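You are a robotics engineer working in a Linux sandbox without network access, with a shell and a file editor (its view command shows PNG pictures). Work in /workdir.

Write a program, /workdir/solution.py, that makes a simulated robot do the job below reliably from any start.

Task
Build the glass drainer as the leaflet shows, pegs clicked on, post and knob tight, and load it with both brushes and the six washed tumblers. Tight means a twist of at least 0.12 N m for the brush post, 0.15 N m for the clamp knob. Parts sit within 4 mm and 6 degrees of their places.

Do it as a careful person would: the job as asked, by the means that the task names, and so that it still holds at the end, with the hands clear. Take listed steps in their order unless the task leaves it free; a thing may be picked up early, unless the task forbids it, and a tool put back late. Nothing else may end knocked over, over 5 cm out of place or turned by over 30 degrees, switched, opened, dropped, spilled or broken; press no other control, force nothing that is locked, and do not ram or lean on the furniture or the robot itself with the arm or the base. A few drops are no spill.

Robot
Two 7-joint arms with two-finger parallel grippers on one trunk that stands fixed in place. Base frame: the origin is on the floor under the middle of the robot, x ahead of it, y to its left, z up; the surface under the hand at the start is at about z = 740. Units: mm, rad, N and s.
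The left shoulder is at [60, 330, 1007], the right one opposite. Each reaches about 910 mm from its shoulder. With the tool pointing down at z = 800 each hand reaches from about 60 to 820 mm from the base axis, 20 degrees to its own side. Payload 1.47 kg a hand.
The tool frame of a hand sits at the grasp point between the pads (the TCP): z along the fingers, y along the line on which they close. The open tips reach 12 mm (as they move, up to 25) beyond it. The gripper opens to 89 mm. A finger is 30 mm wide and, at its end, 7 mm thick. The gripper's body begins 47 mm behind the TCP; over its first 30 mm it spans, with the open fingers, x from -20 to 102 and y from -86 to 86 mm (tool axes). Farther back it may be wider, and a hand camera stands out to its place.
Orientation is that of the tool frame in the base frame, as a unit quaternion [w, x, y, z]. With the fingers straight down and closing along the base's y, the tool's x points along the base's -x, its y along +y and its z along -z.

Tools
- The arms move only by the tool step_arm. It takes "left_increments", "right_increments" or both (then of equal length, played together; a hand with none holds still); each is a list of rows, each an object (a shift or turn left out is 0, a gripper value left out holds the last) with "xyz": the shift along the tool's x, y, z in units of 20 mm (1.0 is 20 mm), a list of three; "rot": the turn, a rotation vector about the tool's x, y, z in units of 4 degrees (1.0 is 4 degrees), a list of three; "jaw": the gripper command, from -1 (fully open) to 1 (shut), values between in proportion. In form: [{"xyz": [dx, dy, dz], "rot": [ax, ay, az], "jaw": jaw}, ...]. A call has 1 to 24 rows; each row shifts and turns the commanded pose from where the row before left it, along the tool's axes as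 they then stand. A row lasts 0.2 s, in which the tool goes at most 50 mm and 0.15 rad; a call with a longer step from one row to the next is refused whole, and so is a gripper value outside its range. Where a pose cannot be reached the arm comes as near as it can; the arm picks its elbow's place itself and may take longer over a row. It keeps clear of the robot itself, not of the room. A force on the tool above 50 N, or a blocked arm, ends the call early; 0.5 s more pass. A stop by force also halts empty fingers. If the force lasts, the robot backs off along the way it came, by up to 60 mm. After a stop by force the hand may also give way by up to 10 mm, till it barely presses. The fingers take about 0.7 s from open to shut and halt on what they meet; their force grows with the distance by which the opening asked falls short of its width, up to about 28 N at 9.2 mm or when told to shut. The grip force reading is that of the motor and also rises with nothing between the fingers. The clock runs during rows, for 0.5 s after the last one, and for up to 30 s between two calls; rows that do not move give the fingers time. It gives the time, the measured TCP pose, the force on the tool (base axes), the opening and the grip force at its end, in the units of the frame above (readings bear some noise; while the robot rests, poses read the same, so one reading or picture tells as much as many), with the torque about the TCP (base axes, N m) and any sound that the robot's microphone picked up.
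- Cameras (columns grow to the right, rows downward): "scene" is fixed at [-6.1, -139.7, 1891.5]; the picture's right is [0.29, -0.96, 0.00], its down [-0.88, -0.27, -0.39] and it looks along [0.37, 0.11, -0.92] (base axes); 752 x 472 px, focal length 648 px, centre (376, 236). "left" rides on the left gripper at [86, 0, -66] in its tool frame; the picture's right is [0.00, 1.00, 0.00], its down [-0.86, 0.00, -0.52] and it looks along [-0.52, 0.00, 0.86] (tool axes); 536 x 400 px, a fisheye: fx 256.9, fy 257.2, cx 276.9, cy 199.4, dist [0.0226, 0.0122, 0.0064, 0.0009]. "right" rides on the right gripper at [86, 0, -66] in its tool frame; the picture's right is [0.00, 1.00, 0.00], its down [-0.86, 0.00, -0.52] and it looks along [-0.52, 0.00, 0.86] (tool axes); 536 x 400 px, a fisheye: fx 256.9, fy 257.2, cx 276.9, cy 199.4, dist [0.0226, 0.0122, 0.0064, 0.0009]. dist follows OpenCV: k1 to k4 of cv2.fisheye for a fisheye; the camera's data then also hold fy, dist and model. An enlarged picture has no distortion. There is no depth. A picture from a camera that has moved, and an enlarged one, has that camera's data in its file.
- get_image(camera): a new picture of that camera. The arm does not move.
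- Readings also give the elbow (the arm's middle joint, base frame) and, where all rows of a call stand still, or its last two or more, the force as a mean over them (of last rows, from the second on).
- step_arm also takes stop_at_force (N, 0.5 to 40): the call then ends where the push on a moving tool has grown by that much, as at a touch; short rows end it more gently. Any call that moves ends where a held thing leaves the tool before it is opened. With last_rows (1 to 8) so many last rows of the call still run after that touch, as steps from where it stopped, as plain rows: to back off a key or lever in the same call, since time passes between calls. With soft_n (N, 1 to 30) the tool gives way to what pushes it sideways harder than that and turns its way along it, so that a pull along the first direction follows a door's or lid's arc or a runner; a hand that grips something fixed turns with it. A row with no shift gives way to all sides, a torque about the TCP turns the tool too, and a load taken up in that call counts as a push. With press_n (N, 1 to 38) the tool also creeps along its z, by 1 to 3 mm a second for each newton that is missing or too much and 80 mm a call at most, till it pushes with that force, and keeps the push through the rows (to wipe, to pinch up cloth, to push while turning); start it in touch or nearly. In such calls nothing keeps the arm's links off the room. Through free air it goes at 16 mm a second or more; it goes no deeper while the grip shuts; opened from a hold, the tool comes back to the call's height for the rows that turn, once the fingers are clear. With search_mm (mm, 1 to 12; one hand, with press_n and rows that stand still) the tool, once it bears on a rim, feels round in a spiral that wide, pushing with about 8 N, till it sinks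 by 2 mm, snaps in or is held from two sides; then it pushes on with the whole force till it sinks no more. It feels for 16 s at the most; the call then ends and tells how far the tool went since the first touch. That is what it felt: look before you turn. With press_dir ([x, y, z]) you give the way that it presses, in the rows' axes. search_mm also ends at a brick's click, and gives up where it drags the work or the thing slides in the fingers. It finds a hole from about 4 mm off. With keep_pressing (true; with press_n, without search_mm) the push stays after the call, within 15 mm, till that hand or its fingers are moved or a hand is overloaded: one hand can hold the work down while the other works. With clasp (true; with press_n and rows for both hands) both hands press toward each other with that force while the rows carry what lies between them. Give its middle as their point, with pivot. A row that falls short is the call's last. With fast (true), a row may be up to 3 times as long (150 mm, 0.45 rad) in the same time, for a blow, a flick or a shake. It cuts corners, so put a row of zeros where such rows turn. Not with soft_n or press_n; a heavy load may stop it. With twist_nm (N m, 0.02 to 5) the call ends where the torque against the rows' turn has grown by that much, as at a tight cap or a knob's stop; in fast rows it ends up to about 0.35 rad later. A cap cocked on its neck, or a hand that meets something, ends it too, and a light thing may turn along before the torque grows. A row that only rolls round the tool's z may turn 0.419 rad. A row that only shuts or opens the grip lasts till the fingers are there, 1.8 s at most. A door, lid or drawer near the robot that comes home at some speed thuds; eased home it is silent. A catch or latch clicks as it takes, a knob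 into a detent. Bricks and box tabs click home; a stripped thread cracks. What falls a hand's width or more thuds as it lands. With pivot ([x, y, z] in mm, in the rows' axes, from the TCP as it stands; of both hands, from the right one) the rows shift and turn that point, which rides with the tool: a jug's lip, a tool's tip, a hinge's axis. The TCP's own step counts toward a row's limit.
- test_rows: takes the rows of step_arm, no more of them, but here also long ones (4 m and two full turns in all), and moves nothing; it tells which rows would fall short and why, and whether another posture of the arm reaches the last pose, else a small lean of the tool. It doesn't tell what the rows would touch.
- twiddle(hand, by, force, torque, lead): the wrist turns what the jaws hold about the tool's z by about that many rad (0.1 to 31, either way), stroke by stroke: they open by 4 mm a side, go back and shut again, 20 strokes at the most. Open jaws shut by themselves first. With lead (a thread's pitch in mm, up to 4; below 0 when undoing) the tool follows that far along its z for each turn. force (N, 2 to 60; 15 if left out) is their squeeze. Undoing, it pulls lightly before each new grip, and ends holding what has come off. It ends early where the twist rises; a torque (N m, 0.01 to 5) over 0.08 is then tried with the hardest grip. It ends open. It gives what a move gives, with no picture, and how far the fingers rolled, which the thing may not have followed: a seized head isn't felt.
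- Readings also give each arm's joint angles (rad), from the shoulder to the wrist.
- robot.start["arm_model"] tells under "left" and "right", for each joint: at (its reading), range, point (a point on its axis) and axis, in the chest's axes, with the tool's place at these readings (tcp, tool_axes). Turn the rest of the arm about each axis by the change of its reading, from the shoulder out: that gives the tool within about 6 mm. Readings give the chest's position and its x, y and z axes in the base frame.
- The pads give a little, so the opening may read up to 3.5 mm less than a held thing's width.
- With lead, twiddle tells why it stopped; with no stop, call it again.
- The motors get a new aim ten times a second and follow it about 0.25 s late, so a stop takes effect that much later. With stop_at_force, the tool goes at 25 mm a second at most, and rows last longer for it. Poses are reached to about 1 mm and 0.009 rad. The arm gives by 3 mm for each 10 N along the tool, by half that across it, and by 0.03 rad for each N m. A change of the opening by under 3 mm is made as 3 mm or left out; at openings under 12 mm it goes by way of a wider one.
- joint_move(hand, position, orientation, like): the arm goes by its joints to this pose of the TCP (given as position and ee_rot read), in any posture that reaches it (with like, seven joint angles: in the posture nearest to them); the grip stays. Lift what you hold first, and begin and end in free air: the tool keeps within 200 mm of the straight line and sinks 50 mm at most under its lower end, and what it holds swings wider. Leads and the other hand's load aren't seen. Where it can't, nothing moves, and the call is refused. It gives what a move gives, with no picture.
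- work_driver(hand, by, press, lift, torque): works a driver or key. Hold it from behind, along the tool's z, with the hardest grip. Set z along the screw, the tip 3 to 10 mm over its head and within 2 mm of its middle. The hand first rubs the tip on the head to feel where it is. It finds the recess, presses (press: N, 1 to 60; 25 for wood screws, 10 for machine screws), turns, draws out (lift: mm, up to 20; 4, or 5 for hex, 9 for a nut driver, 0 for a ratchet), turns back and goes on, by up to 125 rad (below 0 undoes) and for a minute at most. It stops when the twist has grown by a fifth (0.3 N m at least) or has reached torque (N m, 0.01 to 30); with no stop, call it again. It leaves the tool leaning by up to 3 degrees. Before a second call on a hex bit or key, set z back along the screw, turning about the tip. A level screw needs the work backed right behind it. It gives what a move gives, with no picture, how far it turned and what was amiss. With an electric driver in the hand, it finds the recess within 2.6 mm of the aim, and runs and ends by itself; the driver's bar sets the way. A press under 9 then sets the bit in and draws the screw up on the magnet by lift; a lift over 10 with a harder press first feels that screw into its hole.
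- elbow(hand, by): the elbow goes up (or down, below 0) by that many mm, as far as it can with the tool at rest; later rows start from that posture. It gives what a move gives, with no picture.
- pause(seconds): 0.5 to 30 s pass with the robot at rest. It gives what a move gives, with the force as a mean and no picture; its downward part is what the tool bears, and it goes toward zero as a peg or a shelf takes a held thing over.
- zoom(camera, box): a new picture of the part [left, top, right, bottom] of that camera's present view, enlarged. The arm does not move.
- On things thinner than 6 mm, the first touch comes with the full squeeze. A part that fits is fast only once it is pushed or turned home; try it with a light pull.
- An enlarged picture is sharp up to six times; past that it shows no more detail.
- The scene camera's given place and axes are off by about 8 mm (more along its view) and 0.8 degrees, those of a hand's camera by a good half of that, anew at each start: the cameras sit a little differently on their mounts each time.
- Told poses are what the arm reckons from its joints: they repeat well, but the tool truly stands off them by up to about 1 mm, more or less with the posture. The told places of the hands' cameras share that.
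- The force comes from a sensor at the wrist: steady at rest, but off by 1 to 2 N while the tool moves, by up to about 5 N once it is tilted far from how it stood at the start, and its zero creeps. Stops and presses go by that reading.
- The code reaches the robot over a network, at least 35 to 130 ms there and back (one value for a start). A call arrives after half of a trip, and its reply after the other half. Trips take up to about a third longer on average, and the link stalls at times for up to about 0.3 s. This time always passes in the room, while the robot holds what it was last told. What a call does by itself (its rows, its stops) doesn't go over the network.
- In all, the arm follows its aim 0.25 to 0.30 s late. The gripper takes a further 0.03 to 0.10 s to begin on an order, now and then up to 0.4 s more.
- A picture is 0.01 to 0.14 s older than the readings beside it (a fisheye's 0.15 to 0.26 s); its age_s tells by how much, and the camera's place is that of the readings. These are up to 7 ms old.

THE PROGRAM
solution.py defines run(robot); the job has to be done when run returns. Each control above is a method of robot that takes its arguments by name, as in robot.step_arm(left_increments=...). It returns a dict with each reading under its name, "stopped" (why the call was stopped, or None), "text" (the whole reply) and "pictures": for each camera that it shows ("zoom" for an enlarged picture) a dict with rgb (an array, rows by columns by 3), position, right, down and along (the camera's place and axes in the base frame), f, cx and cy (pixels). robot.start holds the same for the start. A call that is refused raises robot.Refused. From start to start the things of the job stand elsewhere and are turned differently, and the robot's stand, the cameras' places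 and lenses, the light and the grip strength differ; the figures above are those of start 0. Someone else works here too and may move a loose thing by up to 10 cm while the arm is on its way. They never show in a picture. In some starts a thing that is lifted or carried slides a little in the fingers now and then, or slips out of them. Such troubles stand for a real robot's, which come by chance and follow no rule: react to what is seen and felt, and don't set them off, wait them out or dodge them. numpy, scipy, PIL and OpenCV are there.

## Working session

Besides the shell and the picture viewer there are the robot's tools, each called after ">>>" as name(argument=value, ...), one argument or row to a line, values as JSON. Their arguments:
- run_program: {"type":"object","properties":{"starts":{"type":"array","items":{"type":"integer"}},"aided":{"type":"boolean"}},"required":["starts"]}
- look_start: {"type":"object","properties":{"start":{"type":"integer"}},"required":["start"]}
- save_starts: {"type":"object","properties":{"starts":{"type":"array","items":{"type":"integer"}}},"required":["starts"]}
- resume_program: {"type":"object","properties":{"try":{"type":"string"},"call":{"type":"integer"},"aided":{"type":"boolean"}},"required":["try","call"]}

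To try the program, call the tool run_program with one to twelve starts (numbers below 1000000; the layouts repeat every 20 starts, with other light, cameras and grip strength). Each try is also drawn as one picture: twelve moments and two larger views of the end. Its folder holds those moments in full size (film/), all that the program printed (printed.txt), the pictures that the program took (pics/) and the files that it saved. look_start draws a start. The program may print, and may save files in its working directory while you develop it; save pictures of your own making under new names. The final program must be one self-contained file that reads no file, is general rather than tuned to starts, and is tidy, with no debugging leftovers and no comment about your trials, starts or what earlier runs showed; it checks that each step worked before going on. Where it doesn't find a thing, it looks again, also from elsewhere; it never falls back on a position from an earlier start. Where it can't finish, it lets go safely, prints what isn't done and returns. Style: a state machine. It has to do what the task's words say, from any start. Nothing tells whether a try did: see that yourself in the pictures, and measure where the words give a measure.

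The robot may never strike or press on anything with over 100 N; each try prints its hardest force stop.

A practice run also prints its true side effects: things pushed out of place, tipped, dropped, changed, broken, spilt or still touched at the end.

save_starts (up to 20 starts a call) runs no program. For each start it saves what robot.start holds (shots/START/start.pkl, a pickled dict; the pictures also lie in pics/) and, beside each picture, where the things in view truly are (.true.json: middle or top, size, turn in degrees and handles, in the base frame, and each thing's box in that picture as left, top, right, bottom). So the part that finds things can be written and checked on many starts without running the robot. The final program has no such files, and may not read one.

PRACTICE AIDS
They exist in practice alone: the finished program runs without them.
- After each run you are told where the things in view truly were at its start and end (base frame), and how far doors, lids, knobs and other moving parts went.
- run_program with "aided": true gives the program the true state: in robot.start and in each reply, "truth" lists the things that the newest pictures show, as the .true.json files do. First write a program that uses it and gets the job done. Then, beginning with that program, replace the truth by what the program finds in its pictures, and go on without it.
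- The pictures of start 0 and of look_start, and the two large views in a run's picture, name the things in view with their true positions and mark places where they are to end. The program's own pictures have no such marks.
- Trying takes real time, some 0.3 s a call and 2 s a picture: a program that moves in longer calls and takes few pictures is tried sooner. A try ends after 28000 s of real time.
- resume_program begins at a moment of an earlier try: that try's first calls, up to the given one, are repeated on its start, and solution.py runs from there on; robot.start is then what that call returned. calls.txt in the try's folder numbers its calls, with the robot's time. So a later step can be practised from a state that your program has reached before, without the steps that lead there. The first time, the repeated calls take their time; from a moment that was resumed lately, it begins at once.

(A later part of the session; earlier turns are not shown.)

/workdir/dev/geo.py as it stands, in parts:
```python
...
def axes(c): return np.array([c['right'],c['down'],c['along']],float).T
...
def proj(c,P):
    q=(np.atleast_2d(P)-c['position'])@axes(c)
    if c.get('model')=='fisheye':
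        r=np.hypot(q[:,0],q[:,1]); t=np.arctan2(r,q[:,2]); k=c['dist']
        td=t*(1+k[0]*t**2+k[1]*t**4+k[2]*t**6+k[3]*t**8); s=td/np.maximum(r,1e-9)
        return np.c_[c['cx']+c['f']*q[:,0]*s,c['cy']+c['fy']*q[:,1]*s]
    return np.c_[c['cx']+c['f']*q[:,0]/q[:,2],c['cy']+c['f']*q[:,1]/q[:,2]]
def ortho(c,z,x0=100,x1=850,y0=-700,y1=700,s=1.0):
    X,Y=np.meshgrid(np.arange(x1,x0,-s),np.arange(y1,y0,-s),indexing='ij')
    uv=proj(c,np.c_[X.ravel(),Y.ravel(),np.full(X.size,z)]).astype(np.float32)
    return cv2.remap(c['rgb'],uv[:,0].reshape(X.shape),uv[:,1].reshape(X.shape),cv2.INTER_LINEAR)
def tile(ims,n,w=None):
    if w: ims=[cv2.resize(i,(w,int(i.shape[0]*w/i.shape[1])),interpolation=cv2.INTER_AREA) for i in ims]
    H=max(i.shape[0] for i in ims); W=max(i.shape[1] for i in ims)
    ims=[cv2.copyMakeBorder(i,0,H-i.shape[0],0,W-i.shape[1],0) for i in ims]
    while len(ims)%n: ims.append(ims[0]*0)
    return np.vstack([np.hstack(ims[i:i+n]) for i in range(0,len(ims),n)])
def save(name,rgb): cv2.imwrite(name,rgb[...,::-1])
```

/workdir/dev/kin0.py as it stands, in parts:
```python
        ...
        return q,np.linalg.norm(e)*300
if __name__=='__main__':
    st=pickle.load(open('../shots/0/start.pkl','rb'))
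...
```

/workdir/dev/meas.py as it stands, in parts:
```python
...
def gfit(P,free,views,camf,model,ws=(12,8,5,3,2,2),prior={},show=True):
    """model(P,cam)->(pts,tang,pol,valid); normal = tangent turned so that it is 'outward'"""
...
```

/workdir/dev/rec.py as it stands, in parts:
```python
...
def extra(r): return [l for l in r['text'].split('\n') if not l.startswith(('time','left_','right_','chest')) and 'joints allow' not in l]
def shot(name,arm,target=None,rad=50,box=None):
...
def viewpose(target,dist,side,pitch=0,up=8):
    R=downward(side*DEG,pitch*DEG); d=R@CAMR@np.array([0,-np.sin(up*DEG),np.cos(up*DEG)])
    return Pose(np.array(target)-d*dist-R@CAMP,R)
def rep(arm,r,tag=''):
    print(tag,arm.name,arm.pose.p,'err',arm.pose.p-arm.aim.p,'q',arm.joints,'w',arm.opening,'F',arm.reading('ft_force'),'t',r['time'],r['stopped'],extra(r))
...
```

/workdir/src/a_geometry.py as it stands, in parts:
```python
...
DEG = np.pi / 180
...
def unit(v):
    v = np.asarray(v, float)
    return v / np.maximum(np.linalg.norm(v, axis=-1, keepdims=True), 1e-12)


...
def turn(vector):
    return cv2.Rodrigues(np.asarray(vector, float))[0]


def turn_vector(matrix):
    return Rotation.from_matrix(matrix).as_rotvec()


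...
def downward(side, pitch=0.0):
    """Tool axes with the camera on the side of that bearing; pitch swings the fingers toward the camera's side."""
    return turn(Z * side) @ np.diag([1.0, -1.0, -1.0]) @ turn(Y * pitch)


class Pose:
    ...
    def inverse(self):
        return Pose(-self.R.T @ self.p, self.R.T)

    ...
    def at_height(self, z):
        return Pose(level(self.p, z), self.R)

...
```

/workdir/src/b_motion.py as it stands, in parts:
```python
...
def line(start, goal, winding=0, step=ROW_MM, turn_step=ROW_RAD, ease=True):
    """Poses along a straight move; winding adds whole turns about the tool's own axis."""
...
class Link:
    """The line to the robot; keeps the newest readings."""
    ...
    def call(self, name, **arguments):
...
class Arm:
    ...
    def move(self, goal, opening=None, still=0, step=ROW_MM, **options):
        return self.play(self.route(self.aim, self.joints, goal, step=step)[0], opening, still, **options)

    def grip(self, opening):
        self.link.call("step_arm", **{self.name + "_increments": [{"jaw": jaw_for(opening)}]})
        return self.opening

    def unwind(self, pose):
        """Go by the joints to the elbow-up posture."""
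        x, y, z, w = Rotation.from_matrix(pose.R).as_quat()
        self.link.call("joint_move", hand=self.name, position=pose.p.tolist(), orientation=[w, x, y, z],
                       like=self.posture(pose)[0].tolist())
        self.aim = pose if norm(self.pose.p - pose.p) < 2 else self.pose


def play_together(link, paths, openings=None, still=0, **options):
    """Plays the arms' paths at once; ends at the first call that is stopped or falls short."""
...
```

```bash
cd /workdir && mkdir -p data && for s in $(seq 0 19); do ln -sf $(ls -d $PWD/runs/00[789]_start$s)/shots.pkl data/e4_$s.pkl; done; cd dev && cat >> geo.py <<'E'
def load(s,n='e4'):
    S=pickle.load(open(f'/workdir/data/{n}_{s}.pkl','rb'))
    for c in S.values():
        if isinstance(c,dict) and 'cx' in c:
            d=0.7 if c.get('model')=='fisheye' else 0.5
            c['cx']-=d; c['cy']-=d
    return S
def bright(im,g=0.7): return (255*(im/255.)**g).astype(np.uint8)
E
python -c "
from geo import *
ims=[]
for s in range(20):
    S=load(s); acc=0; W=0
    x0,x1,y0,y1=130,930,-640,640
    best=None
    for k in ['sA_left','sA_right','sB_left','sB_right']:
        c=S[k]
        X,Y=np.meshgrid(np.arange(x1,x0,-2.),np.arange(y1,y0,-2.),indexing='ij')
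        uv=proj(c,np.c_[X.ravel(),Y.ravel(),np.full(X.size,745.)]).reshape(*X.shape,2)
        o=ortho(c,745,x0,x1,y0,y1,2.)
        w=np.where((uv[...,1]<240)&(uv[...,1]>2),1000-np.hypot(uv[...,0]-277,uv[...,1]-140),0)
        if best is None: best=w; im=o
        else: im[w>best]=o[w>best]; best=np.maximum(best,w)
    im=bright(im); cv2.putText(im,str(s),(5,25),0,0.9,(255,255,0),2); ims.append(im)
save('../tmp/m0.png',tile(ims[:9],3)); save('../tmp/m1.png',tile(ims[9:],3))
"
```

```text
(no output)
```

View /workdir/tmp/m0.png

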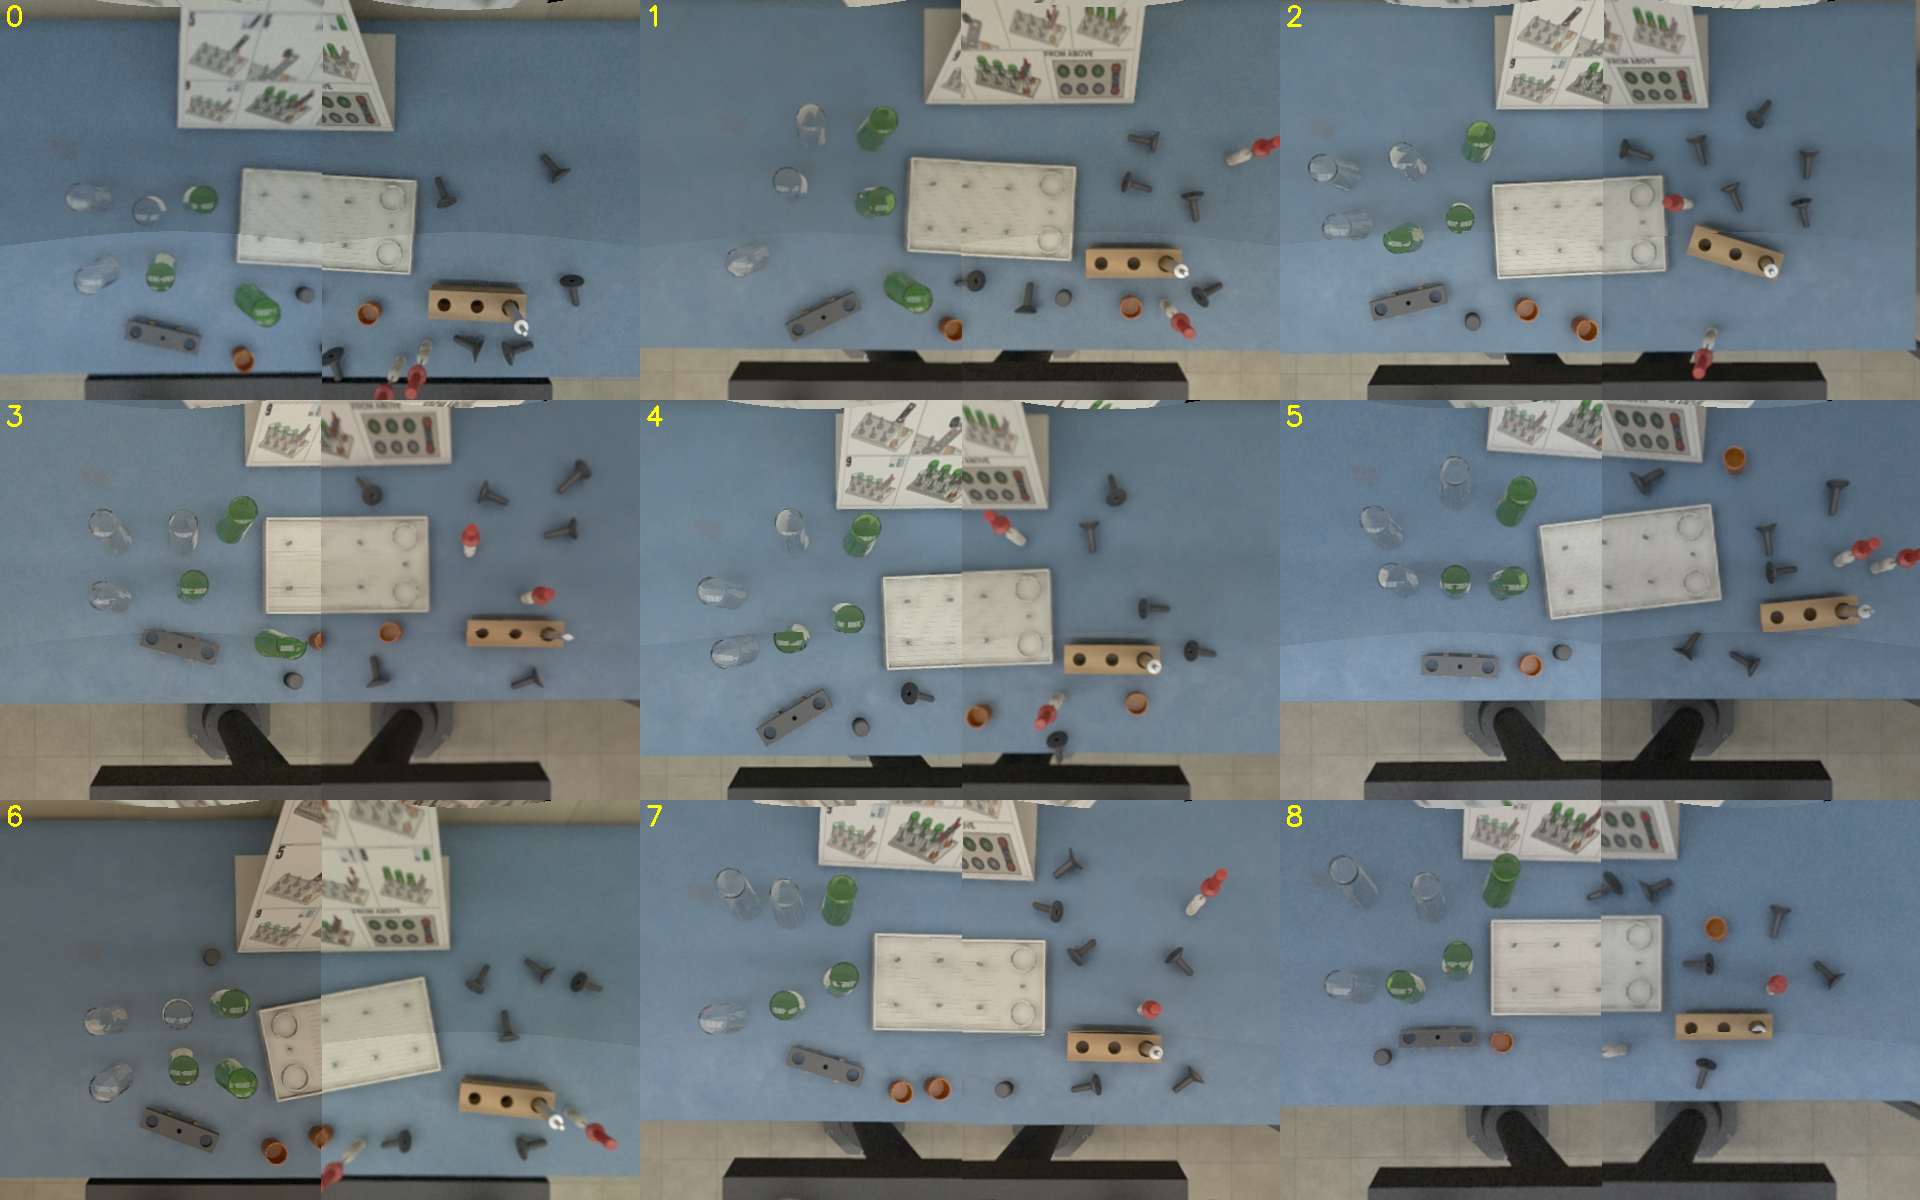

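View /workdir/tmp/m1.png

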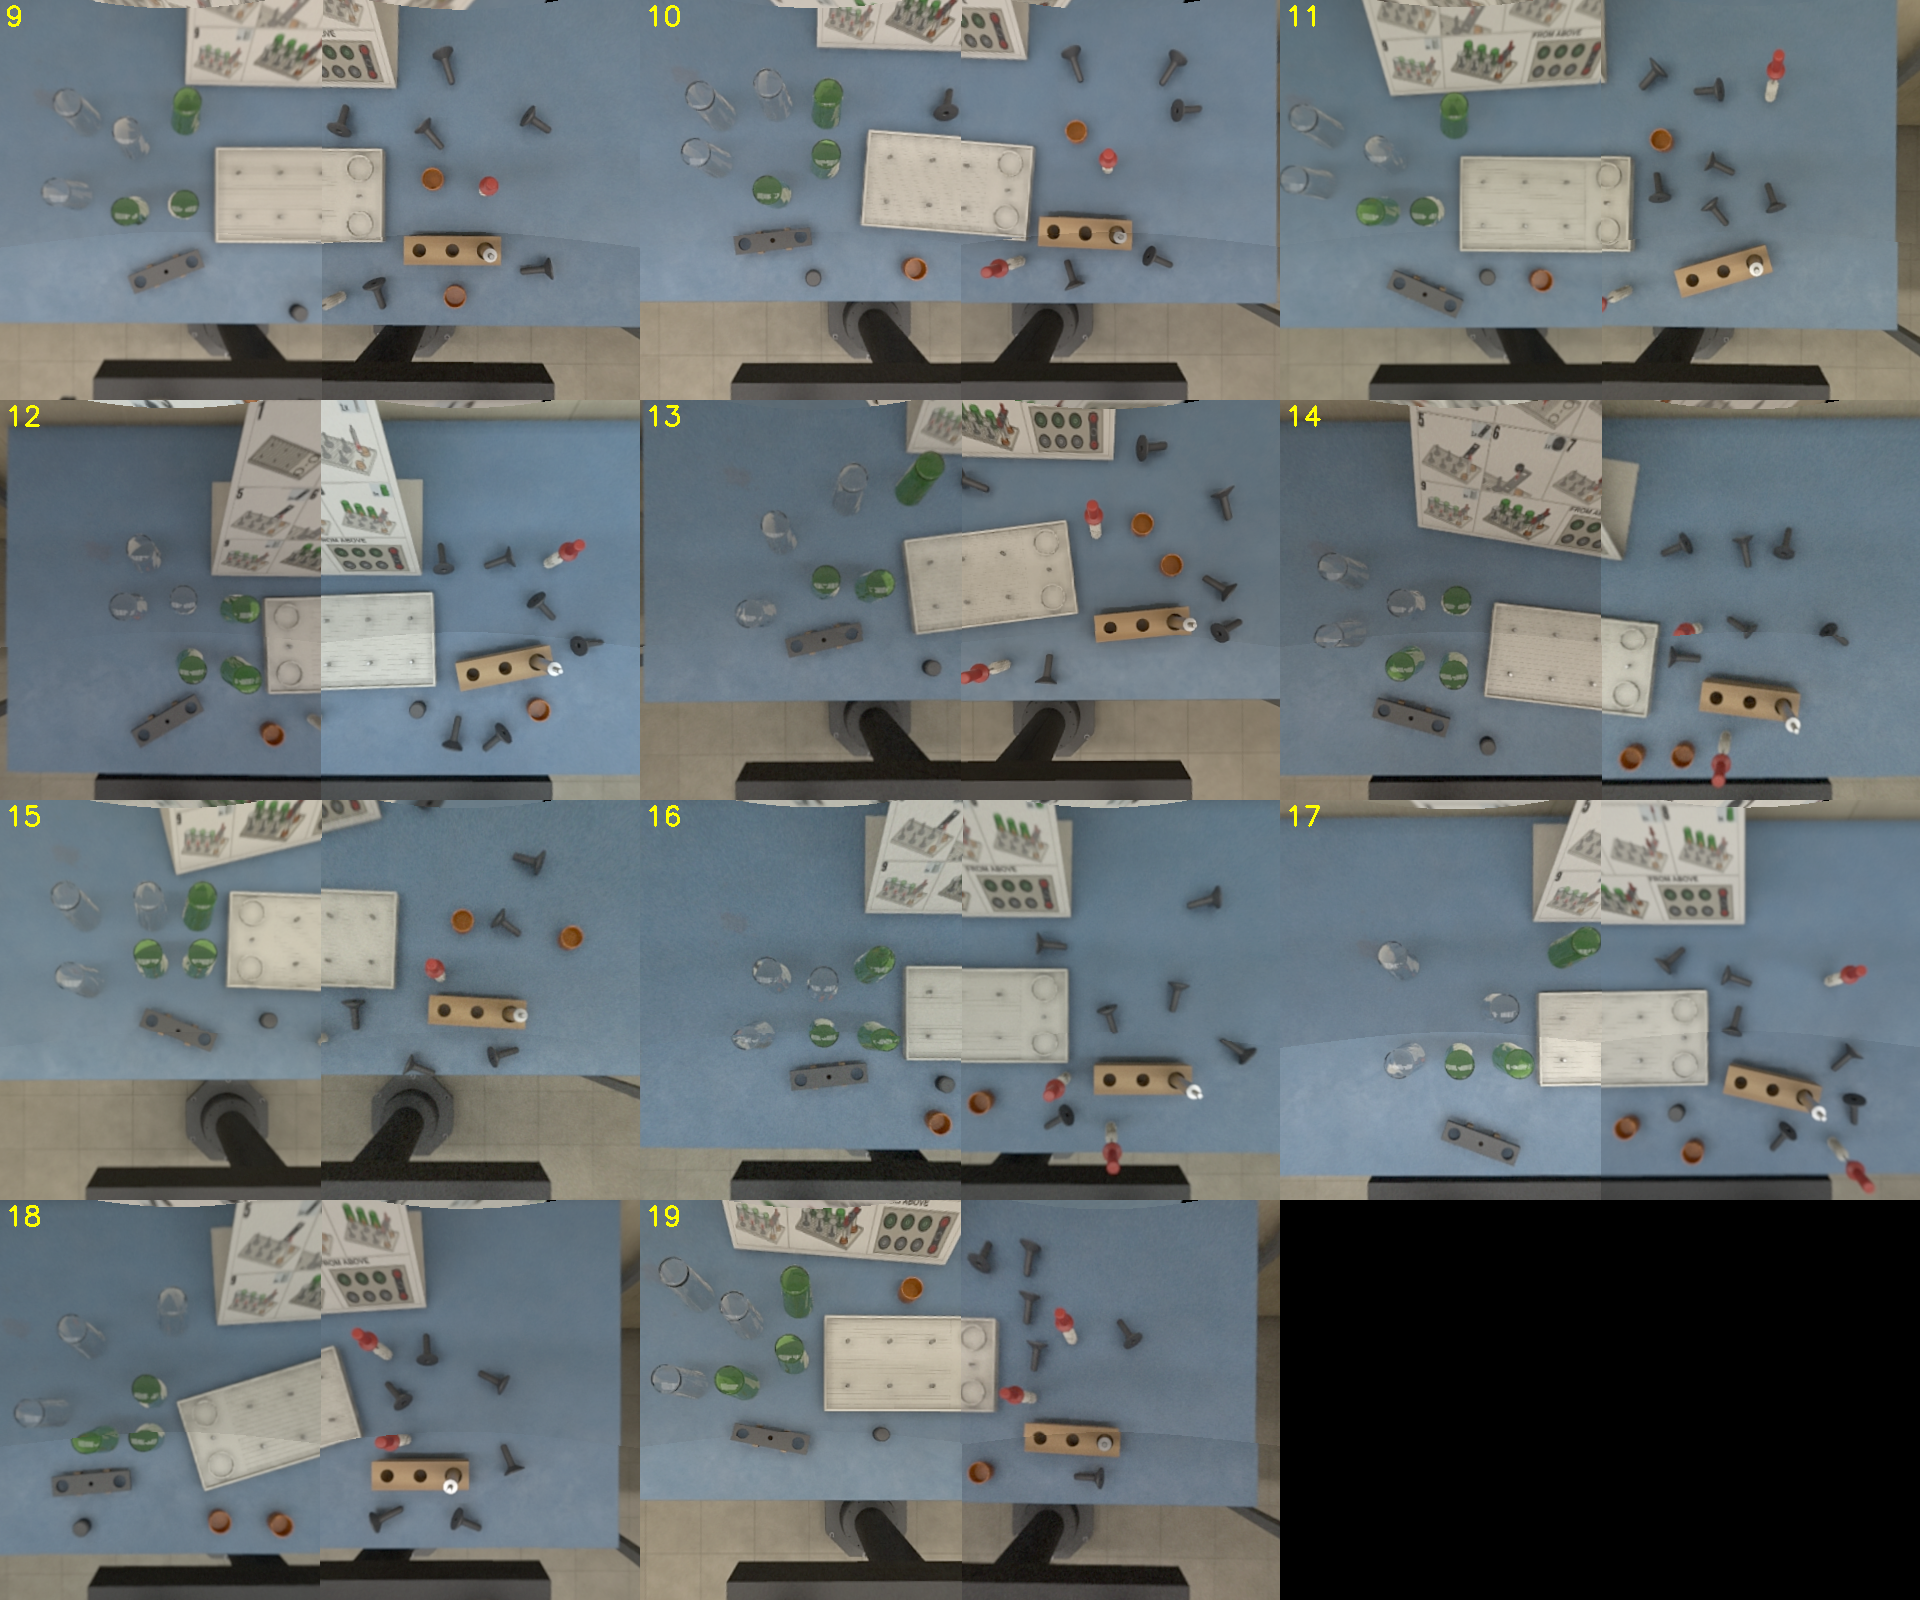

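```bash
cd /workdir/dev && python -c "
from geo import *
ims=[]
for s in range(20):
    S=load(s); im=S['tz1_left' if s%2 else 'tz1_right']['rgb'][:440].copy(); cv2.putText(im,str(s),(5,25),0,0.9,(255,255,0),2); ims.append(im)
save('../tmp/m0.png',tile(ims,5,390))
"; cat m_tray3.py | head -50
```

```text
import m_tray
from m_tray import *
P0=dict(m_tray.P); P0.update(x=490,y=-18,z=740,yaw=-93.4,L=340,W=184,H=18,ru=126,rv=54,rh=13,su0=-122,sd=82,sv=43.5,sh=19,ph=20,pu=126,ro=25.5,ri=22.5)
names=[k for k in S if k.startswith('tray_')]
def m1(P,c):
    a,b,p,v=model(P,c); v=v.copy(); v[128:]=False
    return a,b,p,v
grp={}
for k in S:
    if k.startswith('tray'): S[k]['g']=k.split('_',1)[1]
def camg(P,c): return corrected(c,np.array([P[c['g']+str(i)] for i in range(6)]))
P=dict(P0); allc=[]
for k in names:
    g=S[k]['g']; fr=[g+str(i) for i in range(6)]; allc+=fr
    for f in fr: P[f]=0
    P=gfit(P,fr,[S[k]],camg,m1,(25,15,8,4,3),{f:(0,10) for f in fr},show=False)
    print(g,np.array([P[f] for f in fr]))
shape=['W','ru','rv','ro','ri','rh','su0','sd','sv','sh','sr','pu','ph','pr']
P=gfit(P,shape,views,camg,model,(8,6,4))
P=gfit(P,shape+['H']+allc,views,camg,model,(6,4,3,3),{f:(0,10) for f in allc})
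print({k:round(float(P[k]),2) for k in shape+['H']})
for k in names:
    g=S[k]['g']; print(g,np.array([P[g+str(i)] for i in range(6)]),np.array([P['_sd'][g+str(i)] for i in range(6)]))
pickle.dump(P,open('tray0.pkl','wb'))
save('../tmp/a.png',tile([draw(P,S[k],camg,model) for k in ('trayA_right_1','trayB_right_5','trayA_left_5','tray_left_2')],2))
```

View /workdir/tmp/m0.png

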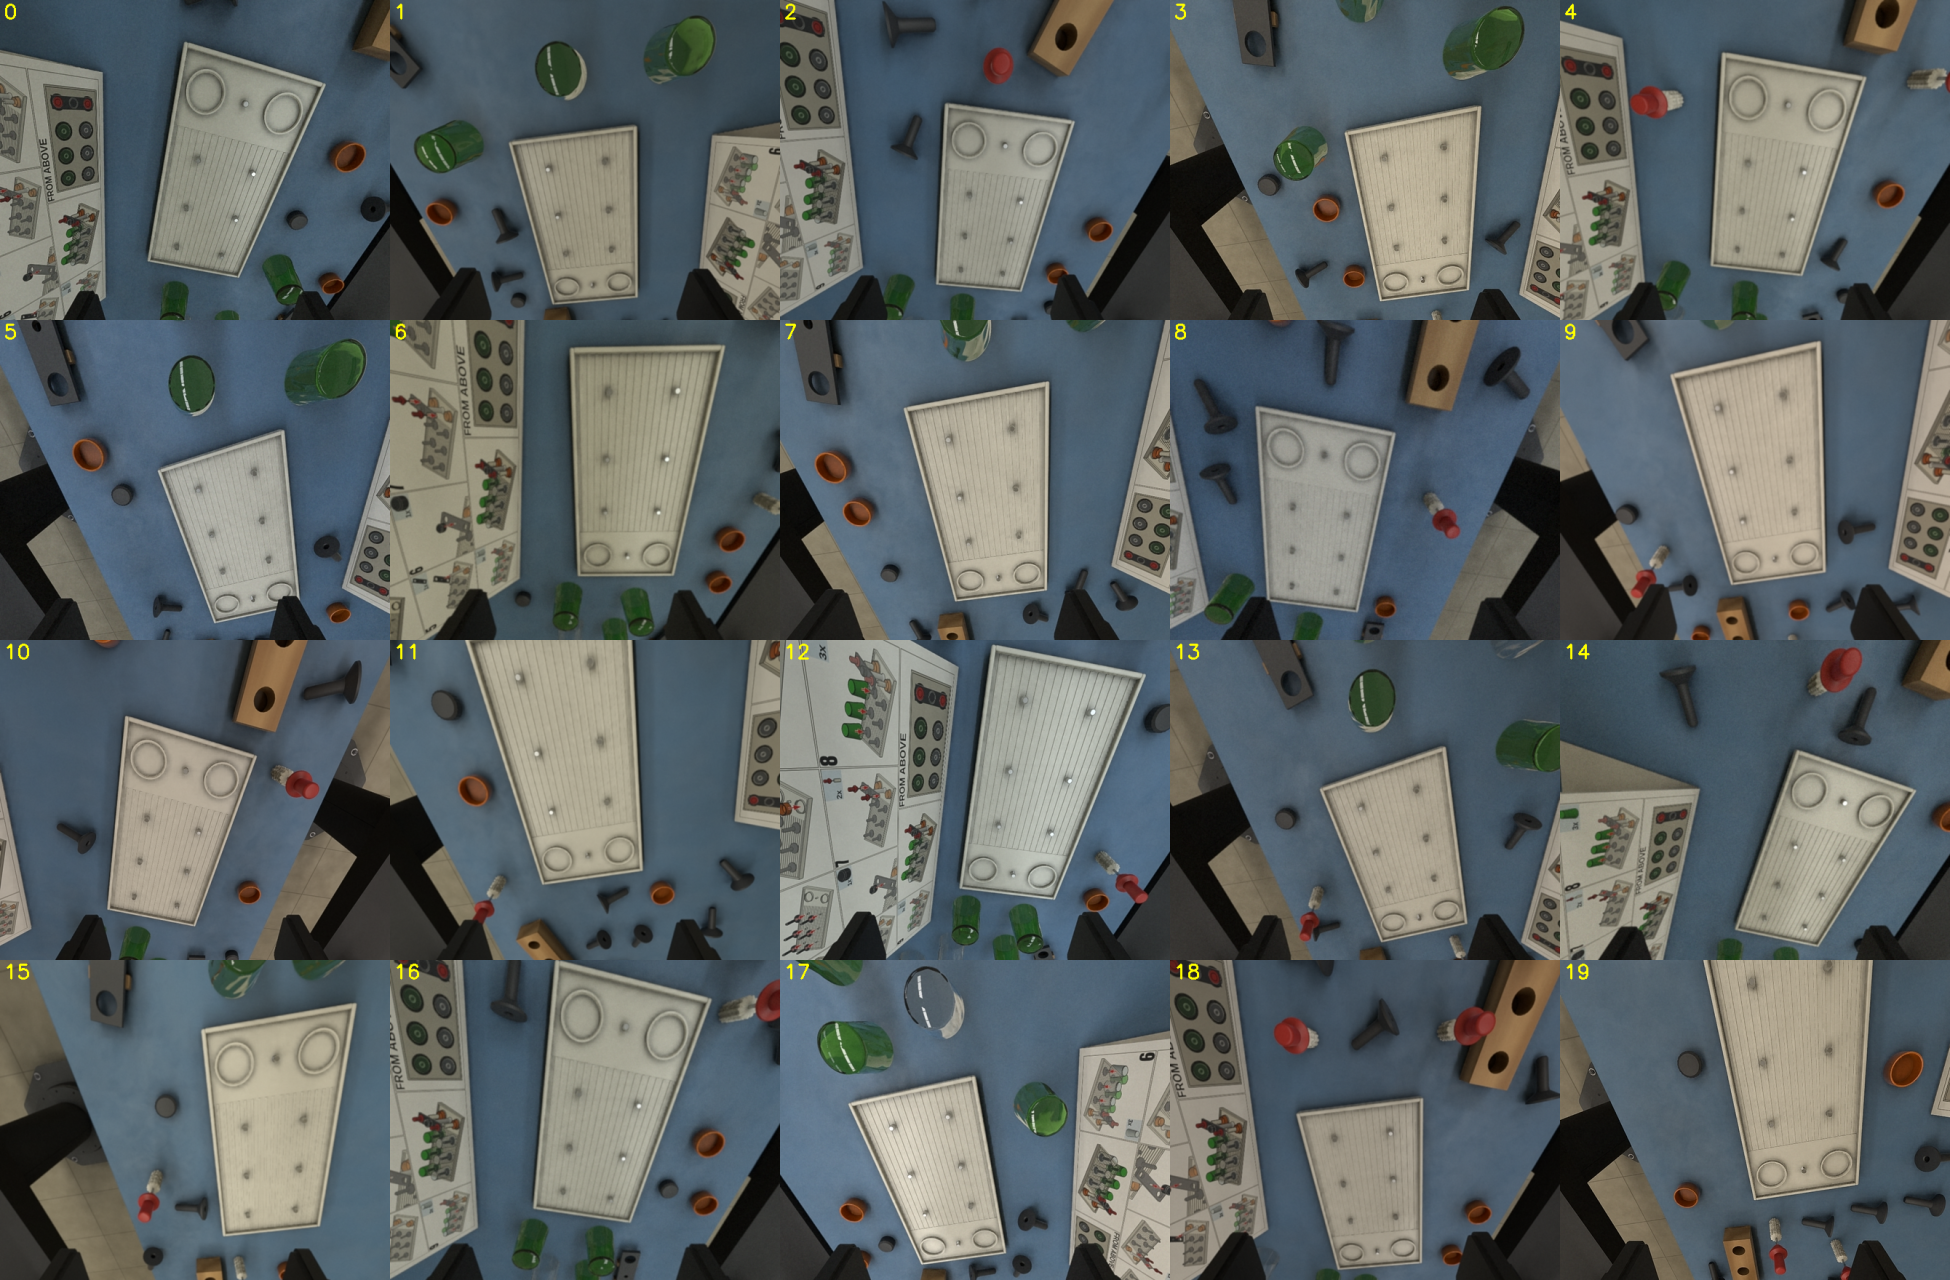

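```bash
cd /workdir/dev && cat > t.py <<'E'
import sys; sys.path.insert(0,'../src')
from geo import *
from a_geometry import *
np.set_printoptions(precision=4, suppress=True, linewidth=170)
CAMR=np.array([[0,1,0],[-0.8554,0,-0.518],[-0.518,0,0.8554]]).T
for s in (0,5):
  S=load(s)
  c=S['tz0_left']; print({k:v for k,v in c.items() if k not in('rgb','read')}); print(c['read']['left_position'],c['read']['left_ee_rot'],c['read']['left_joint angles'])
  for k,c in S.items():
    if k=='scene' or k[:2]=='tf' or k[:2]=='fo': continue
    h=c['hand']; w,x,y,z=c['read'][h+'_ee_rot']; T=Pose(c['read'][h+'_position'],Rotation.from_quat([x,y,z,w]).as_matrix())
    M=T.inverse()@Pose(c['position'],axes(c)); print(k,M.p.round(2),(turn_vector(CAMR.T@M.R)/DEG).round(2))
E
python t.py
```

```text
{'position': array([ 543.4,   10.4, 1144.4]), 'right': array([-0.0008, -1.    ,  0.0012]), 'down': array([-0.9809,  0.0009,  0.1944]), 'along': array([-0.1944, -0.0011, -0.9809]), 'f': 322.5, 'cx': 267.1, 'cy': 314.7, 'age_s': 0.227, 'hand': 'left'}
[484.2, 10.6, 1053.2] [0.001, 0.985, 0.0, 0.173] [0.127, -0.037, 0.592, 1.92, -0.244, 1.0, 0.829]
sA_left [ 86.93   0.15 -65.73] [ 0.04  0.07 -0.02]
sA_right [ 85.53   0.27 -65.93] [ 0.09 -0.03  0.06]
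sB_left [ 86.52   0.21 -65.87] [0.14 0.04 0.  ]
sB_right [ 85.79   0.4  -66.38] [ 0.07 -0.    0.03]
tz0_left [ 86.73   0.36 -65.57] [ 0.06 -0.05  0.01]
tz1_left [ 86.31   0.86 -65.89] [ 0.06 -0.07 -0.01]
tz2_left [ 86.8   -0.32 -65.57] [ 0.01 -0.02  0.06]
tz3_left [ 86.33  -0.3  -65.73] [ 0.02 -0.08  0.03]
fh_left [ 86.33  -0.3  -65.73] [ 0.01 -0.07  0.04]
tz0_right [ 85.64   0.31 -66.3 ] [ 0.11  0.04 -0.  ]
tz1_right [ 86.73   0.94 -65.87] [ 0.04 -0.02 -0.02]
tz2_right [ 85.73  -0.48 -66.  ] [ 0.08 -0.04  0.05]
tz3_right [ 86.55  -0.56 -65.67] [-0.03 -0.03  0.01]
fh_right [ 86.55  -0.56 -65.67] [-0.03 -0.03  0.01]
{'position': array([ 542. ,    9.8, 1144.7]), 'right': array([ 0.0007, -1.    , -0.0014]), 'down': array([-0.982 , -0.0009,  0.1888]), 'along': array([-0.1888,  0.0011, -0.982 ]), 'f': 322.5, 'cx': 267.1, 'cy': 314.7, 'age_s': 0.191, 'hand': 'left'}
[484.0, 10.1, 1052.9] [-0.001, 0.985, 0.001, 0.175] [0.15, -0.037, 0.574, 1.923, -0.255, 0.998, 0.84]
sA_left [ 86.33   0.05 -65.83] [0.   0.01 0.1 ]
sA_right [ 86.5  -0.8 -66. ] [ 0.08 -0.05  0.05]
sB_left [ 86.07   0.37 -65.89] [0.13 0.07 0.  ]
sB_right [ 85.93  -0.67 -66.43] [0.13 0.03 0.14]
tz0_left [ 86.07   0.29 -66.2 ] [ 0.17 -0.    0.09]
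tz1_left [ 86.11  -0.13 -65.55] [-0.04 -0.04  0.09]
tz2_left [ 86.54   0.32 -65.66] [ 0.09 -0.05  0.11]
tz3_left [ 86.77  -0.06 -65.97] [ 0.07 -0.03  0.04]
fh_left [ 86.77  -0.06 -65.97] [ 0.07 -0.02  0.04]
tz0_right [ 86.05  -0.99 -66.26] [0.05 0.01 0.1 ]
tz1_right [ 85.65  -0.15 -66.09] [ 0.08 -0.   -0.  ]
tz2_right [ 87.03  -0.54 -66.2 ] [0.03 0.04 0.12]
tz3_right [ 86.95  -0.15 -66.02] [ 0.04 -0.02  0.04]
fh_right [ 87.02  -0.04 -65.85] [-0.   -0.1  -0.02]
```

```bash
cd /workdir/dev && cat > m_cal.py <<'E'
import sys; sys.path.insert(0,'../src')
from geo import *
from a_geometry import *
from meas import gfit, draw, circle, search
CAMR=np.array([[0,1,0],[-0.8554,0,-0.518],[-0.518,0,0.8554]]).T@turn(X*0.06*DEG)
u_,_,v_=np.linalg.svd(CAMR); CAMR=u_@v_
CAMP=np.array([86.,0,-66])
def tool(c,mode=1):
    h=c['hand']; w,x,y,z=c['read'][h+'_ee_rot']; T=Pose(c['read'][h+'_position'],Rotation.from_quat([x,y,z,w]).as_matrix())
    if mode>=1:
        u_,_,v_=np.linalg.svd(axes(c)); T.R=u_@v_@CAMR.T
    if mode==2: T.p=c['position']-T.R@CAMP
    return T
def withcam(c,T):
    c2=dict(c); c2['position']=T.p; c2['right'],c2['down'],c2['along']=T.R.T; return c2
def mount(d): return Pose(CAMP+d[:3],CAMR@turn(np.array(d[3:6])*DEG))
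def rect(L,W,z,n=24):
    C=np.array([[L/2,W/2,z],[-L/2,W/2,z],[-L/2,-W/2,z],[L/2,-W/2,z]]); t=(np.arange(n)+1)/(n+1)
    return np.vstack([C[i]+np.outer(t,C[(i+1)%4]-C[i]) for i in range(4)]),np.repeat(unit(np.roll(C,-1,0)-C),n,0)
def find_tray(c,z=756):
    x0,x1,y0,y1,s=200,900,-350,400,2.
    o=cv2.GaussianBlur(ortho(c,z,x0,x1,y0,y1,s),(0,0),1).astype(np.float32)
    tb=np.median(o.reshape(-1,3),0); m=(o[...,0]>1.45*tb[0])&(o[...,1]>1.1*tb[1])
    m=cv2.morphologyEx(m.astype(np.uint8),cv2.MORPH_OPEN,np.ones((5,5),np.uint8))
    best=None
    for k in cv2.findContours(m,cv2.RETR_EXTERNAL,cv2.CHAIN_APPROX_NONE)[0]:
        pts=np.c_[x1-k[:,0,1]*s,y1-k[:,0,0]*s].astype(np.float32); (cx,cy),(w,h),a=cv2.minAreaRect(pts)
        if w<h: w,h,a=h,w,a+90
        e=abs(w-340)+abs(h-184)
        if best is None or e<best[0]: best=(e,cx,cy,a,w,h)
    return best
def tray_model(P,c):
    T=Pose([P['x'],P['y'],P['z']]+np.array([P[c['hand']+'b'+str(i)] for i in range(3)]),turn(Z*P['yaw']*DEG)@turn(np.array([P['tx'],P['ty'],0])*DEG))
    p,t=rect(P['L'],P['W'],0)
    return T(p),t@T.R.T,np.full(len(p),-1),np.ones(len(p),bool)
def camf(P,c): return withcam(c,c['T']@mount(np.array([P[c['hand']+str(i)] for i in range(6)])))
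HP=[h+str(i) for h in('left','right') for i in range(6)]
HB=[h+'b'+str(i) for h in('left','right') for i in range(3)]
def calib(s,mode=1,free=(),show=False,L=340,W=184):
    S=load(s); V=[S[f'tz{i}_{h}'] for h in('left','right') for i in range(4)]
    for c in S.values():
        if 'hand' in c: c['T']=tool(c,mode)
    b=find_tray(S['tf0_left'])
    P=dict(x=b[1],y=b[2],yaw=b[3],z=756,tx=0,ty=0,L=L,W=W); P.update({k:0 for k in HP+HB})
    pr={k:(0,5 if int(k[-1])<3 else 0.7) for k in HP}
    P=gfit(P,['x','y','z','yaw']+HP,V,camf,tray_model,(20,14,10,6,4),pr,show=show)
    pr.update({k:(0,1) for k in HB if k in free})
    P=gfit(P,['x','y','z','yaw']+HP+list(free),V,camf,tray_model,(3,3),pr,show=show)
    rs=[]
    for c,(ok,tg,n,wt) in zip(V,P['_obs']):
        cc=camf(P,c); rs.append(((proj(cc,tray_model(P,cc)[0][ok])-tg)*n).sum(1))
    P['_med']=np.median(abs(np.concatenate(rs))); P['_rs']=rs
    return P,S,V,b
if __name__=='__main__':
    for s in (0,1,5,12):
        for mode in (0,1,2):
            P,S,V,b=calib(s,mode,['L','W']+HB)
            print(s,mode,np.array([P[k] for k in ('x','y','z','yaw','L','W','_med')]),np.array([P[k] for k in HP]),np.array([P[k] for k in HB[:3]]))
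    print(P['_sd'])
E
time python m_cal.py
```

```text
0 0 [489.15 -17.58 756.92  87.52 346.26 187.63   0.16] [ 3.77  4.31 -8.74 -0.1   0.61 -0.47  6.66 -3.29 -2.2  -0.19  0.22 -0.88] [ 0.45  0.53 -0.09]
0 1 [488.69 -17.67 758.52  87.09 349.07 189.15   0.16] [  5.44   5.16 -12.71  -0.12   0.49  -0.11   8.33  -2.12  -6.94  -0.2    0.02  -0.5 ] [ 0.44  0.55 -0.36]
0 2 [488.86 -17.73 757.69  87.23 346.61 187.74   0.14] [ 4.32  5.23 -8.99 -0.21  0.46 -0.23  7.11 -2.66 -3.94 -0.25  0.1  -0.62] [ 1.02  0.8  -0.94]
1 0 [508.99 -63.25 758.65  86.43 347.84 188.54   0.12] [ -4.18  -0.29  -8.52   0.42   0.23   0.27   0.47   3.03 -12.59   0.27  -0.01   0.67] [ 0.24 -0.   -0.52]
1 1 [509.   -63.18 758.14  86.78 344.35 186.71   0.09] [-5.92 -0.39 -4.52  0.43  0.3   0.02 -2.03  3.06 -8.65  0.41  0.03  0.31] [ 0.16  0.06 -0.32]
1 2 [508.99 -63.44 757.68  87.01 345.96 187.63   0.09] [-5.87 -0.97 -5.93  0.46  0.4  -0.19 -1.52  2.42 -9.8   0.42  0.13  0.11] [-0.2  -0.5  -0.39]
5 0 [602.1  -68.23 757.9   95.93 353.1  191.2    0.11] [  5.48   8.27 -12.49  -0.12   0.28   0.95  -2.21  -1.05 -10.54   0.03  -0.07   0.61] [ 0.32  0.99 -1.45]
5 1 [601.34 -67.46 758.46  96.02 349.15 189.02   0.1 ] [  3.44   8.15 -10.32  -0.08   0.32   0.77  -4.27  -1.26  -5.29   0.05  -0.02   0.46] [0.18 0.95 0.18]
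5 2 [601.19 -67.14 758.38  96.11 349.03 188.95   0.1 ] [  3.08   8.22 -10.25  -0.09   0.34   0.69  -4.61  -1.15  -4.74   0.05   0.02   0.38] [0.17 0.44 0.27]
12 0 [446.56 -58.7  757.65  92.36 343.7  186.34   0.13] [  4.23  -1.62 -14.84   0.36  -0.18  -0.89  -1.87  -3.34  -4.13   0.19   0.32  -0.52] [-0.07 -0.1   0.02]
12 1 [446.22 -57.67 757.56  91.73 342.14 185.39   0.07] [  4.15  -0.77 -12.5    0.27  -0.36  -0.32  -2.47  -1.67  -2.66   0.19   0.     0.02] [-0.02  0.09 -0.17]
12 2 [446.14 -58.04 757.88  91.79 341.75 185.16   0.09] [  4.36  -1.14 -13.62   0.24  -0.29  -0.37  -3.06  -1.31  -1.92   0.2   -0.04  -0.06] [0.62 0.07 0.35]
{'x': np.float64(2.75), 'y': np.float64(2.74), 'z': np.float64(2.41), 'yaw': np.float64(0.35), 'left0': np.float64(3.11), 'left1': np.float64(1.06), 'left2': np.float64(7.67), 'left3': np.float64(0.09), 'left4': np.float64(0.17), 'left5': np.float64(0.34), 'right0': np.float64(3.12), 'right1': np.float64(0.96), 'right2': np.float64(7.22), 'right3': np.float64(0.11), 'right4': np.float64(0.17), 'right5': np.float64(0.33), 'L': np.float64(6.6), 'W': np.float64(3.57), 'leftb0': np.float64(2.34), 'leftb1': np.float64(2.34), 'leftb2': np.float64(2.39), 'rightb0': np.float64(2.34), 'rightb1': np.float64(2.34), 'rightb2': np.float64(2.39)}
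real	0m6.442s
user	0m7.234s
sys	0m0.602s
```

```bash
cd /workdir && cat > dev/e5.py <<'E'
def chk(a,r,tag):
    if r['stopped'] or extra(r): rep(a,r,tag)
def main(robot):
    link=Link(robot); L=Arm(link,'left'); R=Arm(link,'right'); A=(L,R)
    r=play_together(link,{a:line(a.aim,Pose([400,300*a.side,1080],a.aim.R)) for a in A})
    for a in A: a.unwind(Pose([330,430*a.side,1050],downward(0)))
    T=np.array([490,-17,750.])
    for a,b in((L,R),(R,L)):
        for i,(d,side,pitch) in enumerate([(520,0,25),(400,0,0),(270,0,30),(270,60,20),(300,90,-5),(520,90,25),(520,-90,25),(400,-90,60),(270,-90,30),(300,-90,-5),(290,-130,10)]):
            r=a.move(viewpose(T,d,side*a.side,pitch)); chk(a,r,i)
            shot(f'tz{i}_'+a.name,a,box=[100,5,454,359] if d<380 else [120,20,434,334])
        r=a.move(viewpose(T+[0,60*a.side,0],230,-90*a.side,0)); chk(a,r,'f')
        for w in (89,60,30,10):
            a.grip(w); link.call('pause',seconds=1); shot(f'fg{w}_'+a.name,a,box=[130,90,430,390] if w>50 else [190,200,370,380])
        a.grip(89)
        a.move(a.aim.at_height(1050)); r=a.move(Pose([330,430*a.side,1050],downward(0))); chk(a,r,'park')
    L.move(Pose([400,150,1050],downward(-90*DEG,60*DEG)))
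    H=Pose([450,-20,960],downward(-90*DEG,90*DEG))
    r=L.move(H); rep(L,r,'show')
    r=R.move(Pose([450,-200,1180],downward(90*DEG,31*DEG)))
    r=R.move(viewpose([450,40,960],320,90,25)); rep(R,r,'look')
    for roll in (0,90):
        r=L.move(Pose(H.p,H.R@turn(Z*roll*DEG))); rep(L,r,'roll')
        for w in (89,40,12):
            L.grip(w); link.call('pause',seconds=1); shot(f'hand{roll}_{w}',R,box=[150,30,404,284])
    shot('handfull',R)
E
cat src/a_geometry.py src/b_motion.py dev/rec.py dev/e5.py > solution.py
```

```text
(no output)
```

>>> run_program(
  starts=[0,20],
)

```text
start 0: the program ran to its end; ended at 187 s after 129 calls; force stops 0; side effects: none; picture: runs/010_start0/film.png
truly, at the start (base frame, mm): 
truly, at the end (base frame, mm): 
1 left [ 491.   -17.5 1113.5] err [0. 0. 0.] q [-1.66 -1.41  0.79  1.41  1.51  2.14  3.06] w 88.9 F [ 0.5 -0.2 -0.1] t 18.9 None ['left hand out of reach, approached as far as the arm can: row 24 (row 24: joint 7 at its end (1 is at the shoulder); short by 4.0 mm and 0.14 rad)']
2 left [435.4 -15.9 966.7] err [0. 0. 0.] q [-1.29 -2.02  0.85  2.1   1.69  1.95  0.74] w 88.9 F [ 0.4  0.1 -0.2] t 24.7 None ["left hand out of reach, approached as far as the arm can: row 19 (row 19: the arm would meet the robot's body; short by 9.0 mm and 0.14 rad)"]
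5 left [ 488.9    2.2 1010.4] err [0. 0. 0.] q [-1.75 -1.6   0.83  1.49  1.61  2.3   3.06] w 88.9 F [ 0.5 -0.1 -0.6] t 36.1 None ['left hand out of reach, approached as far as the arm can: row 13 (row 13: joint 7 at its end (1 is at the shoulder); short by 6.0 mm and 0.14 rad)']
5 right [ 490.1  -37.3 1010.8] err [0. 0. 0.] q [ 1.66  1.16 -1.87  1.62  1.08  1.82  3.06] w 88.9 F [ 0.   0.2 -0.2] t 104.9 None ['right hand out of reach, approached as far as the arm can: row 13 (row 13: the arm would meet the other arm; short by 5.0 mm and 0.14 rad)']
show left [450.2 -20.6 959.6] err [ 0.2 -0.6 -0.4] q [-1.58 -0.93  1.76  2.42  2.38  2.14 -2.27] w 88.9 F [ 0.2  0.2 -1. ] t 155.8 None []
look right [ 450.5  -20.4 1183.8] err [ 0.5  -0.29  0.11] q [ 2.24 -0.68 -1.17  1.62 -0.41  1.41 -0.55] w 88.9 F [ 0.5  0.7 -0.3] t 161.0 None []
roll left [450.1 -20.7 959.8] err [ 0.1 -0.7 -0.2] q [-1.58 -0.93  1.76  2.42  2.38  2.14 -2.27] w 88.9 F [ 0.2 -0.1 -0.9] t 161.8 None []
roll left [450.5 -20.7 959.8] err [ 0.5 -0.7 -0.2] q [-1.96 -0.4   2.2   2.37  1.98  1.69  2.17] w 12.2 F [ 0.2 -0.2 -0.9] t 178.5 None []

start 20: the program ran to its end; ended at 194 s after 129 calls; force stops 0; side effects: none; picture: runs/010_start20/film.png
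truly, at the start (base frame, mm): 
truly, at the end (base frame, mm): 
1 left [ 491.2  -17.8 1113.5] err [0. 0. 0.] q [-1.66 -1.41  0.79  1.41  1.51  2.14  3.06] w 88.7 F [ 0.  -0.2 -0.4] t 18.8 None ['left hand out of reach, approached as far as the arm can: row 24 (row 24: joint 7 at its end (1 is at the shoulder); short by 4.0 mm and 0.14 rad)']
2 left [434.8 -16.9 968.1] err [0. 0. 0.] q [-1.29 -2.02  0.84  2.1   1.69  1.96  0.76] w 88.7 F [ 0.3 -0.2 -0.2] t 24.9 None ["left hand out of reach, approached as far as the arm can: row 19 (row 19: the arm would meet the robot's body; short by 9.0 mm and 0.14 rad)"]
5 left [ 489.5    3.6 1011. ] err [0. 0. 0.] q [-1.71 -1.55  0.89  1.5   1.55  2.24  3.06] w 88.7 F [-0.1 -0.2 -0.2] t 36.7 None ['left hand out of reach, approached as far as the arm can: row 13 (row 13: joint 7 at its end (1 is at the shoulder); short by 6.0 mm and 0.14 rad)']
5 right [ 489.9  -37.3 1011. ] err [0. 0. 0.] q [ 1.68  1.11 -1.84  1.62  1.04  1.78  3.06] w 88.7 F [0.6 0.3 0.4] t 108.1 None ['right hand out of reach, approached as far as the arm can: row 13 (row 13: the arm would meet the other arm; short by 5.0 mm and 0.14 rad)']
show left [449.9 -20.7 959.9] err [-0.1 -0.7 -0.1] q [-1.59 -0.91  1.77  2.42  2.36  2.13 -2.29] w 88.4 F [ 1.6 -0.9 -0.1] t 161.3 None []
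look right [ 450.4  -20.6 1183.2] err [ 0.4  -0.49 -0.49] q [ 2.23 -0.68 -1.17  1.62 -0.4   1.41 -0.55] w 88.7 F [ 0.8 -0.3  0.3] t 166.7 None []
roll left [449.9 -20.9 959.6] err [-0.1 -0.9 -0.4] q [-1.59 -0.91  1.77  2.42  2.36  2.12 -2.29] w 88.4 F [ 1.7 -0.9 -0.3] t 167.6 None []
roll left [449.9 -20.7 959.3] err [-0.1 -0.7 -0.7] q [-1.96 -0.4   2.2   2.37  1.98  1.7   2.17] w 11.6 F [ 1.9 -1.  -0.1] t 184.7 None []
```

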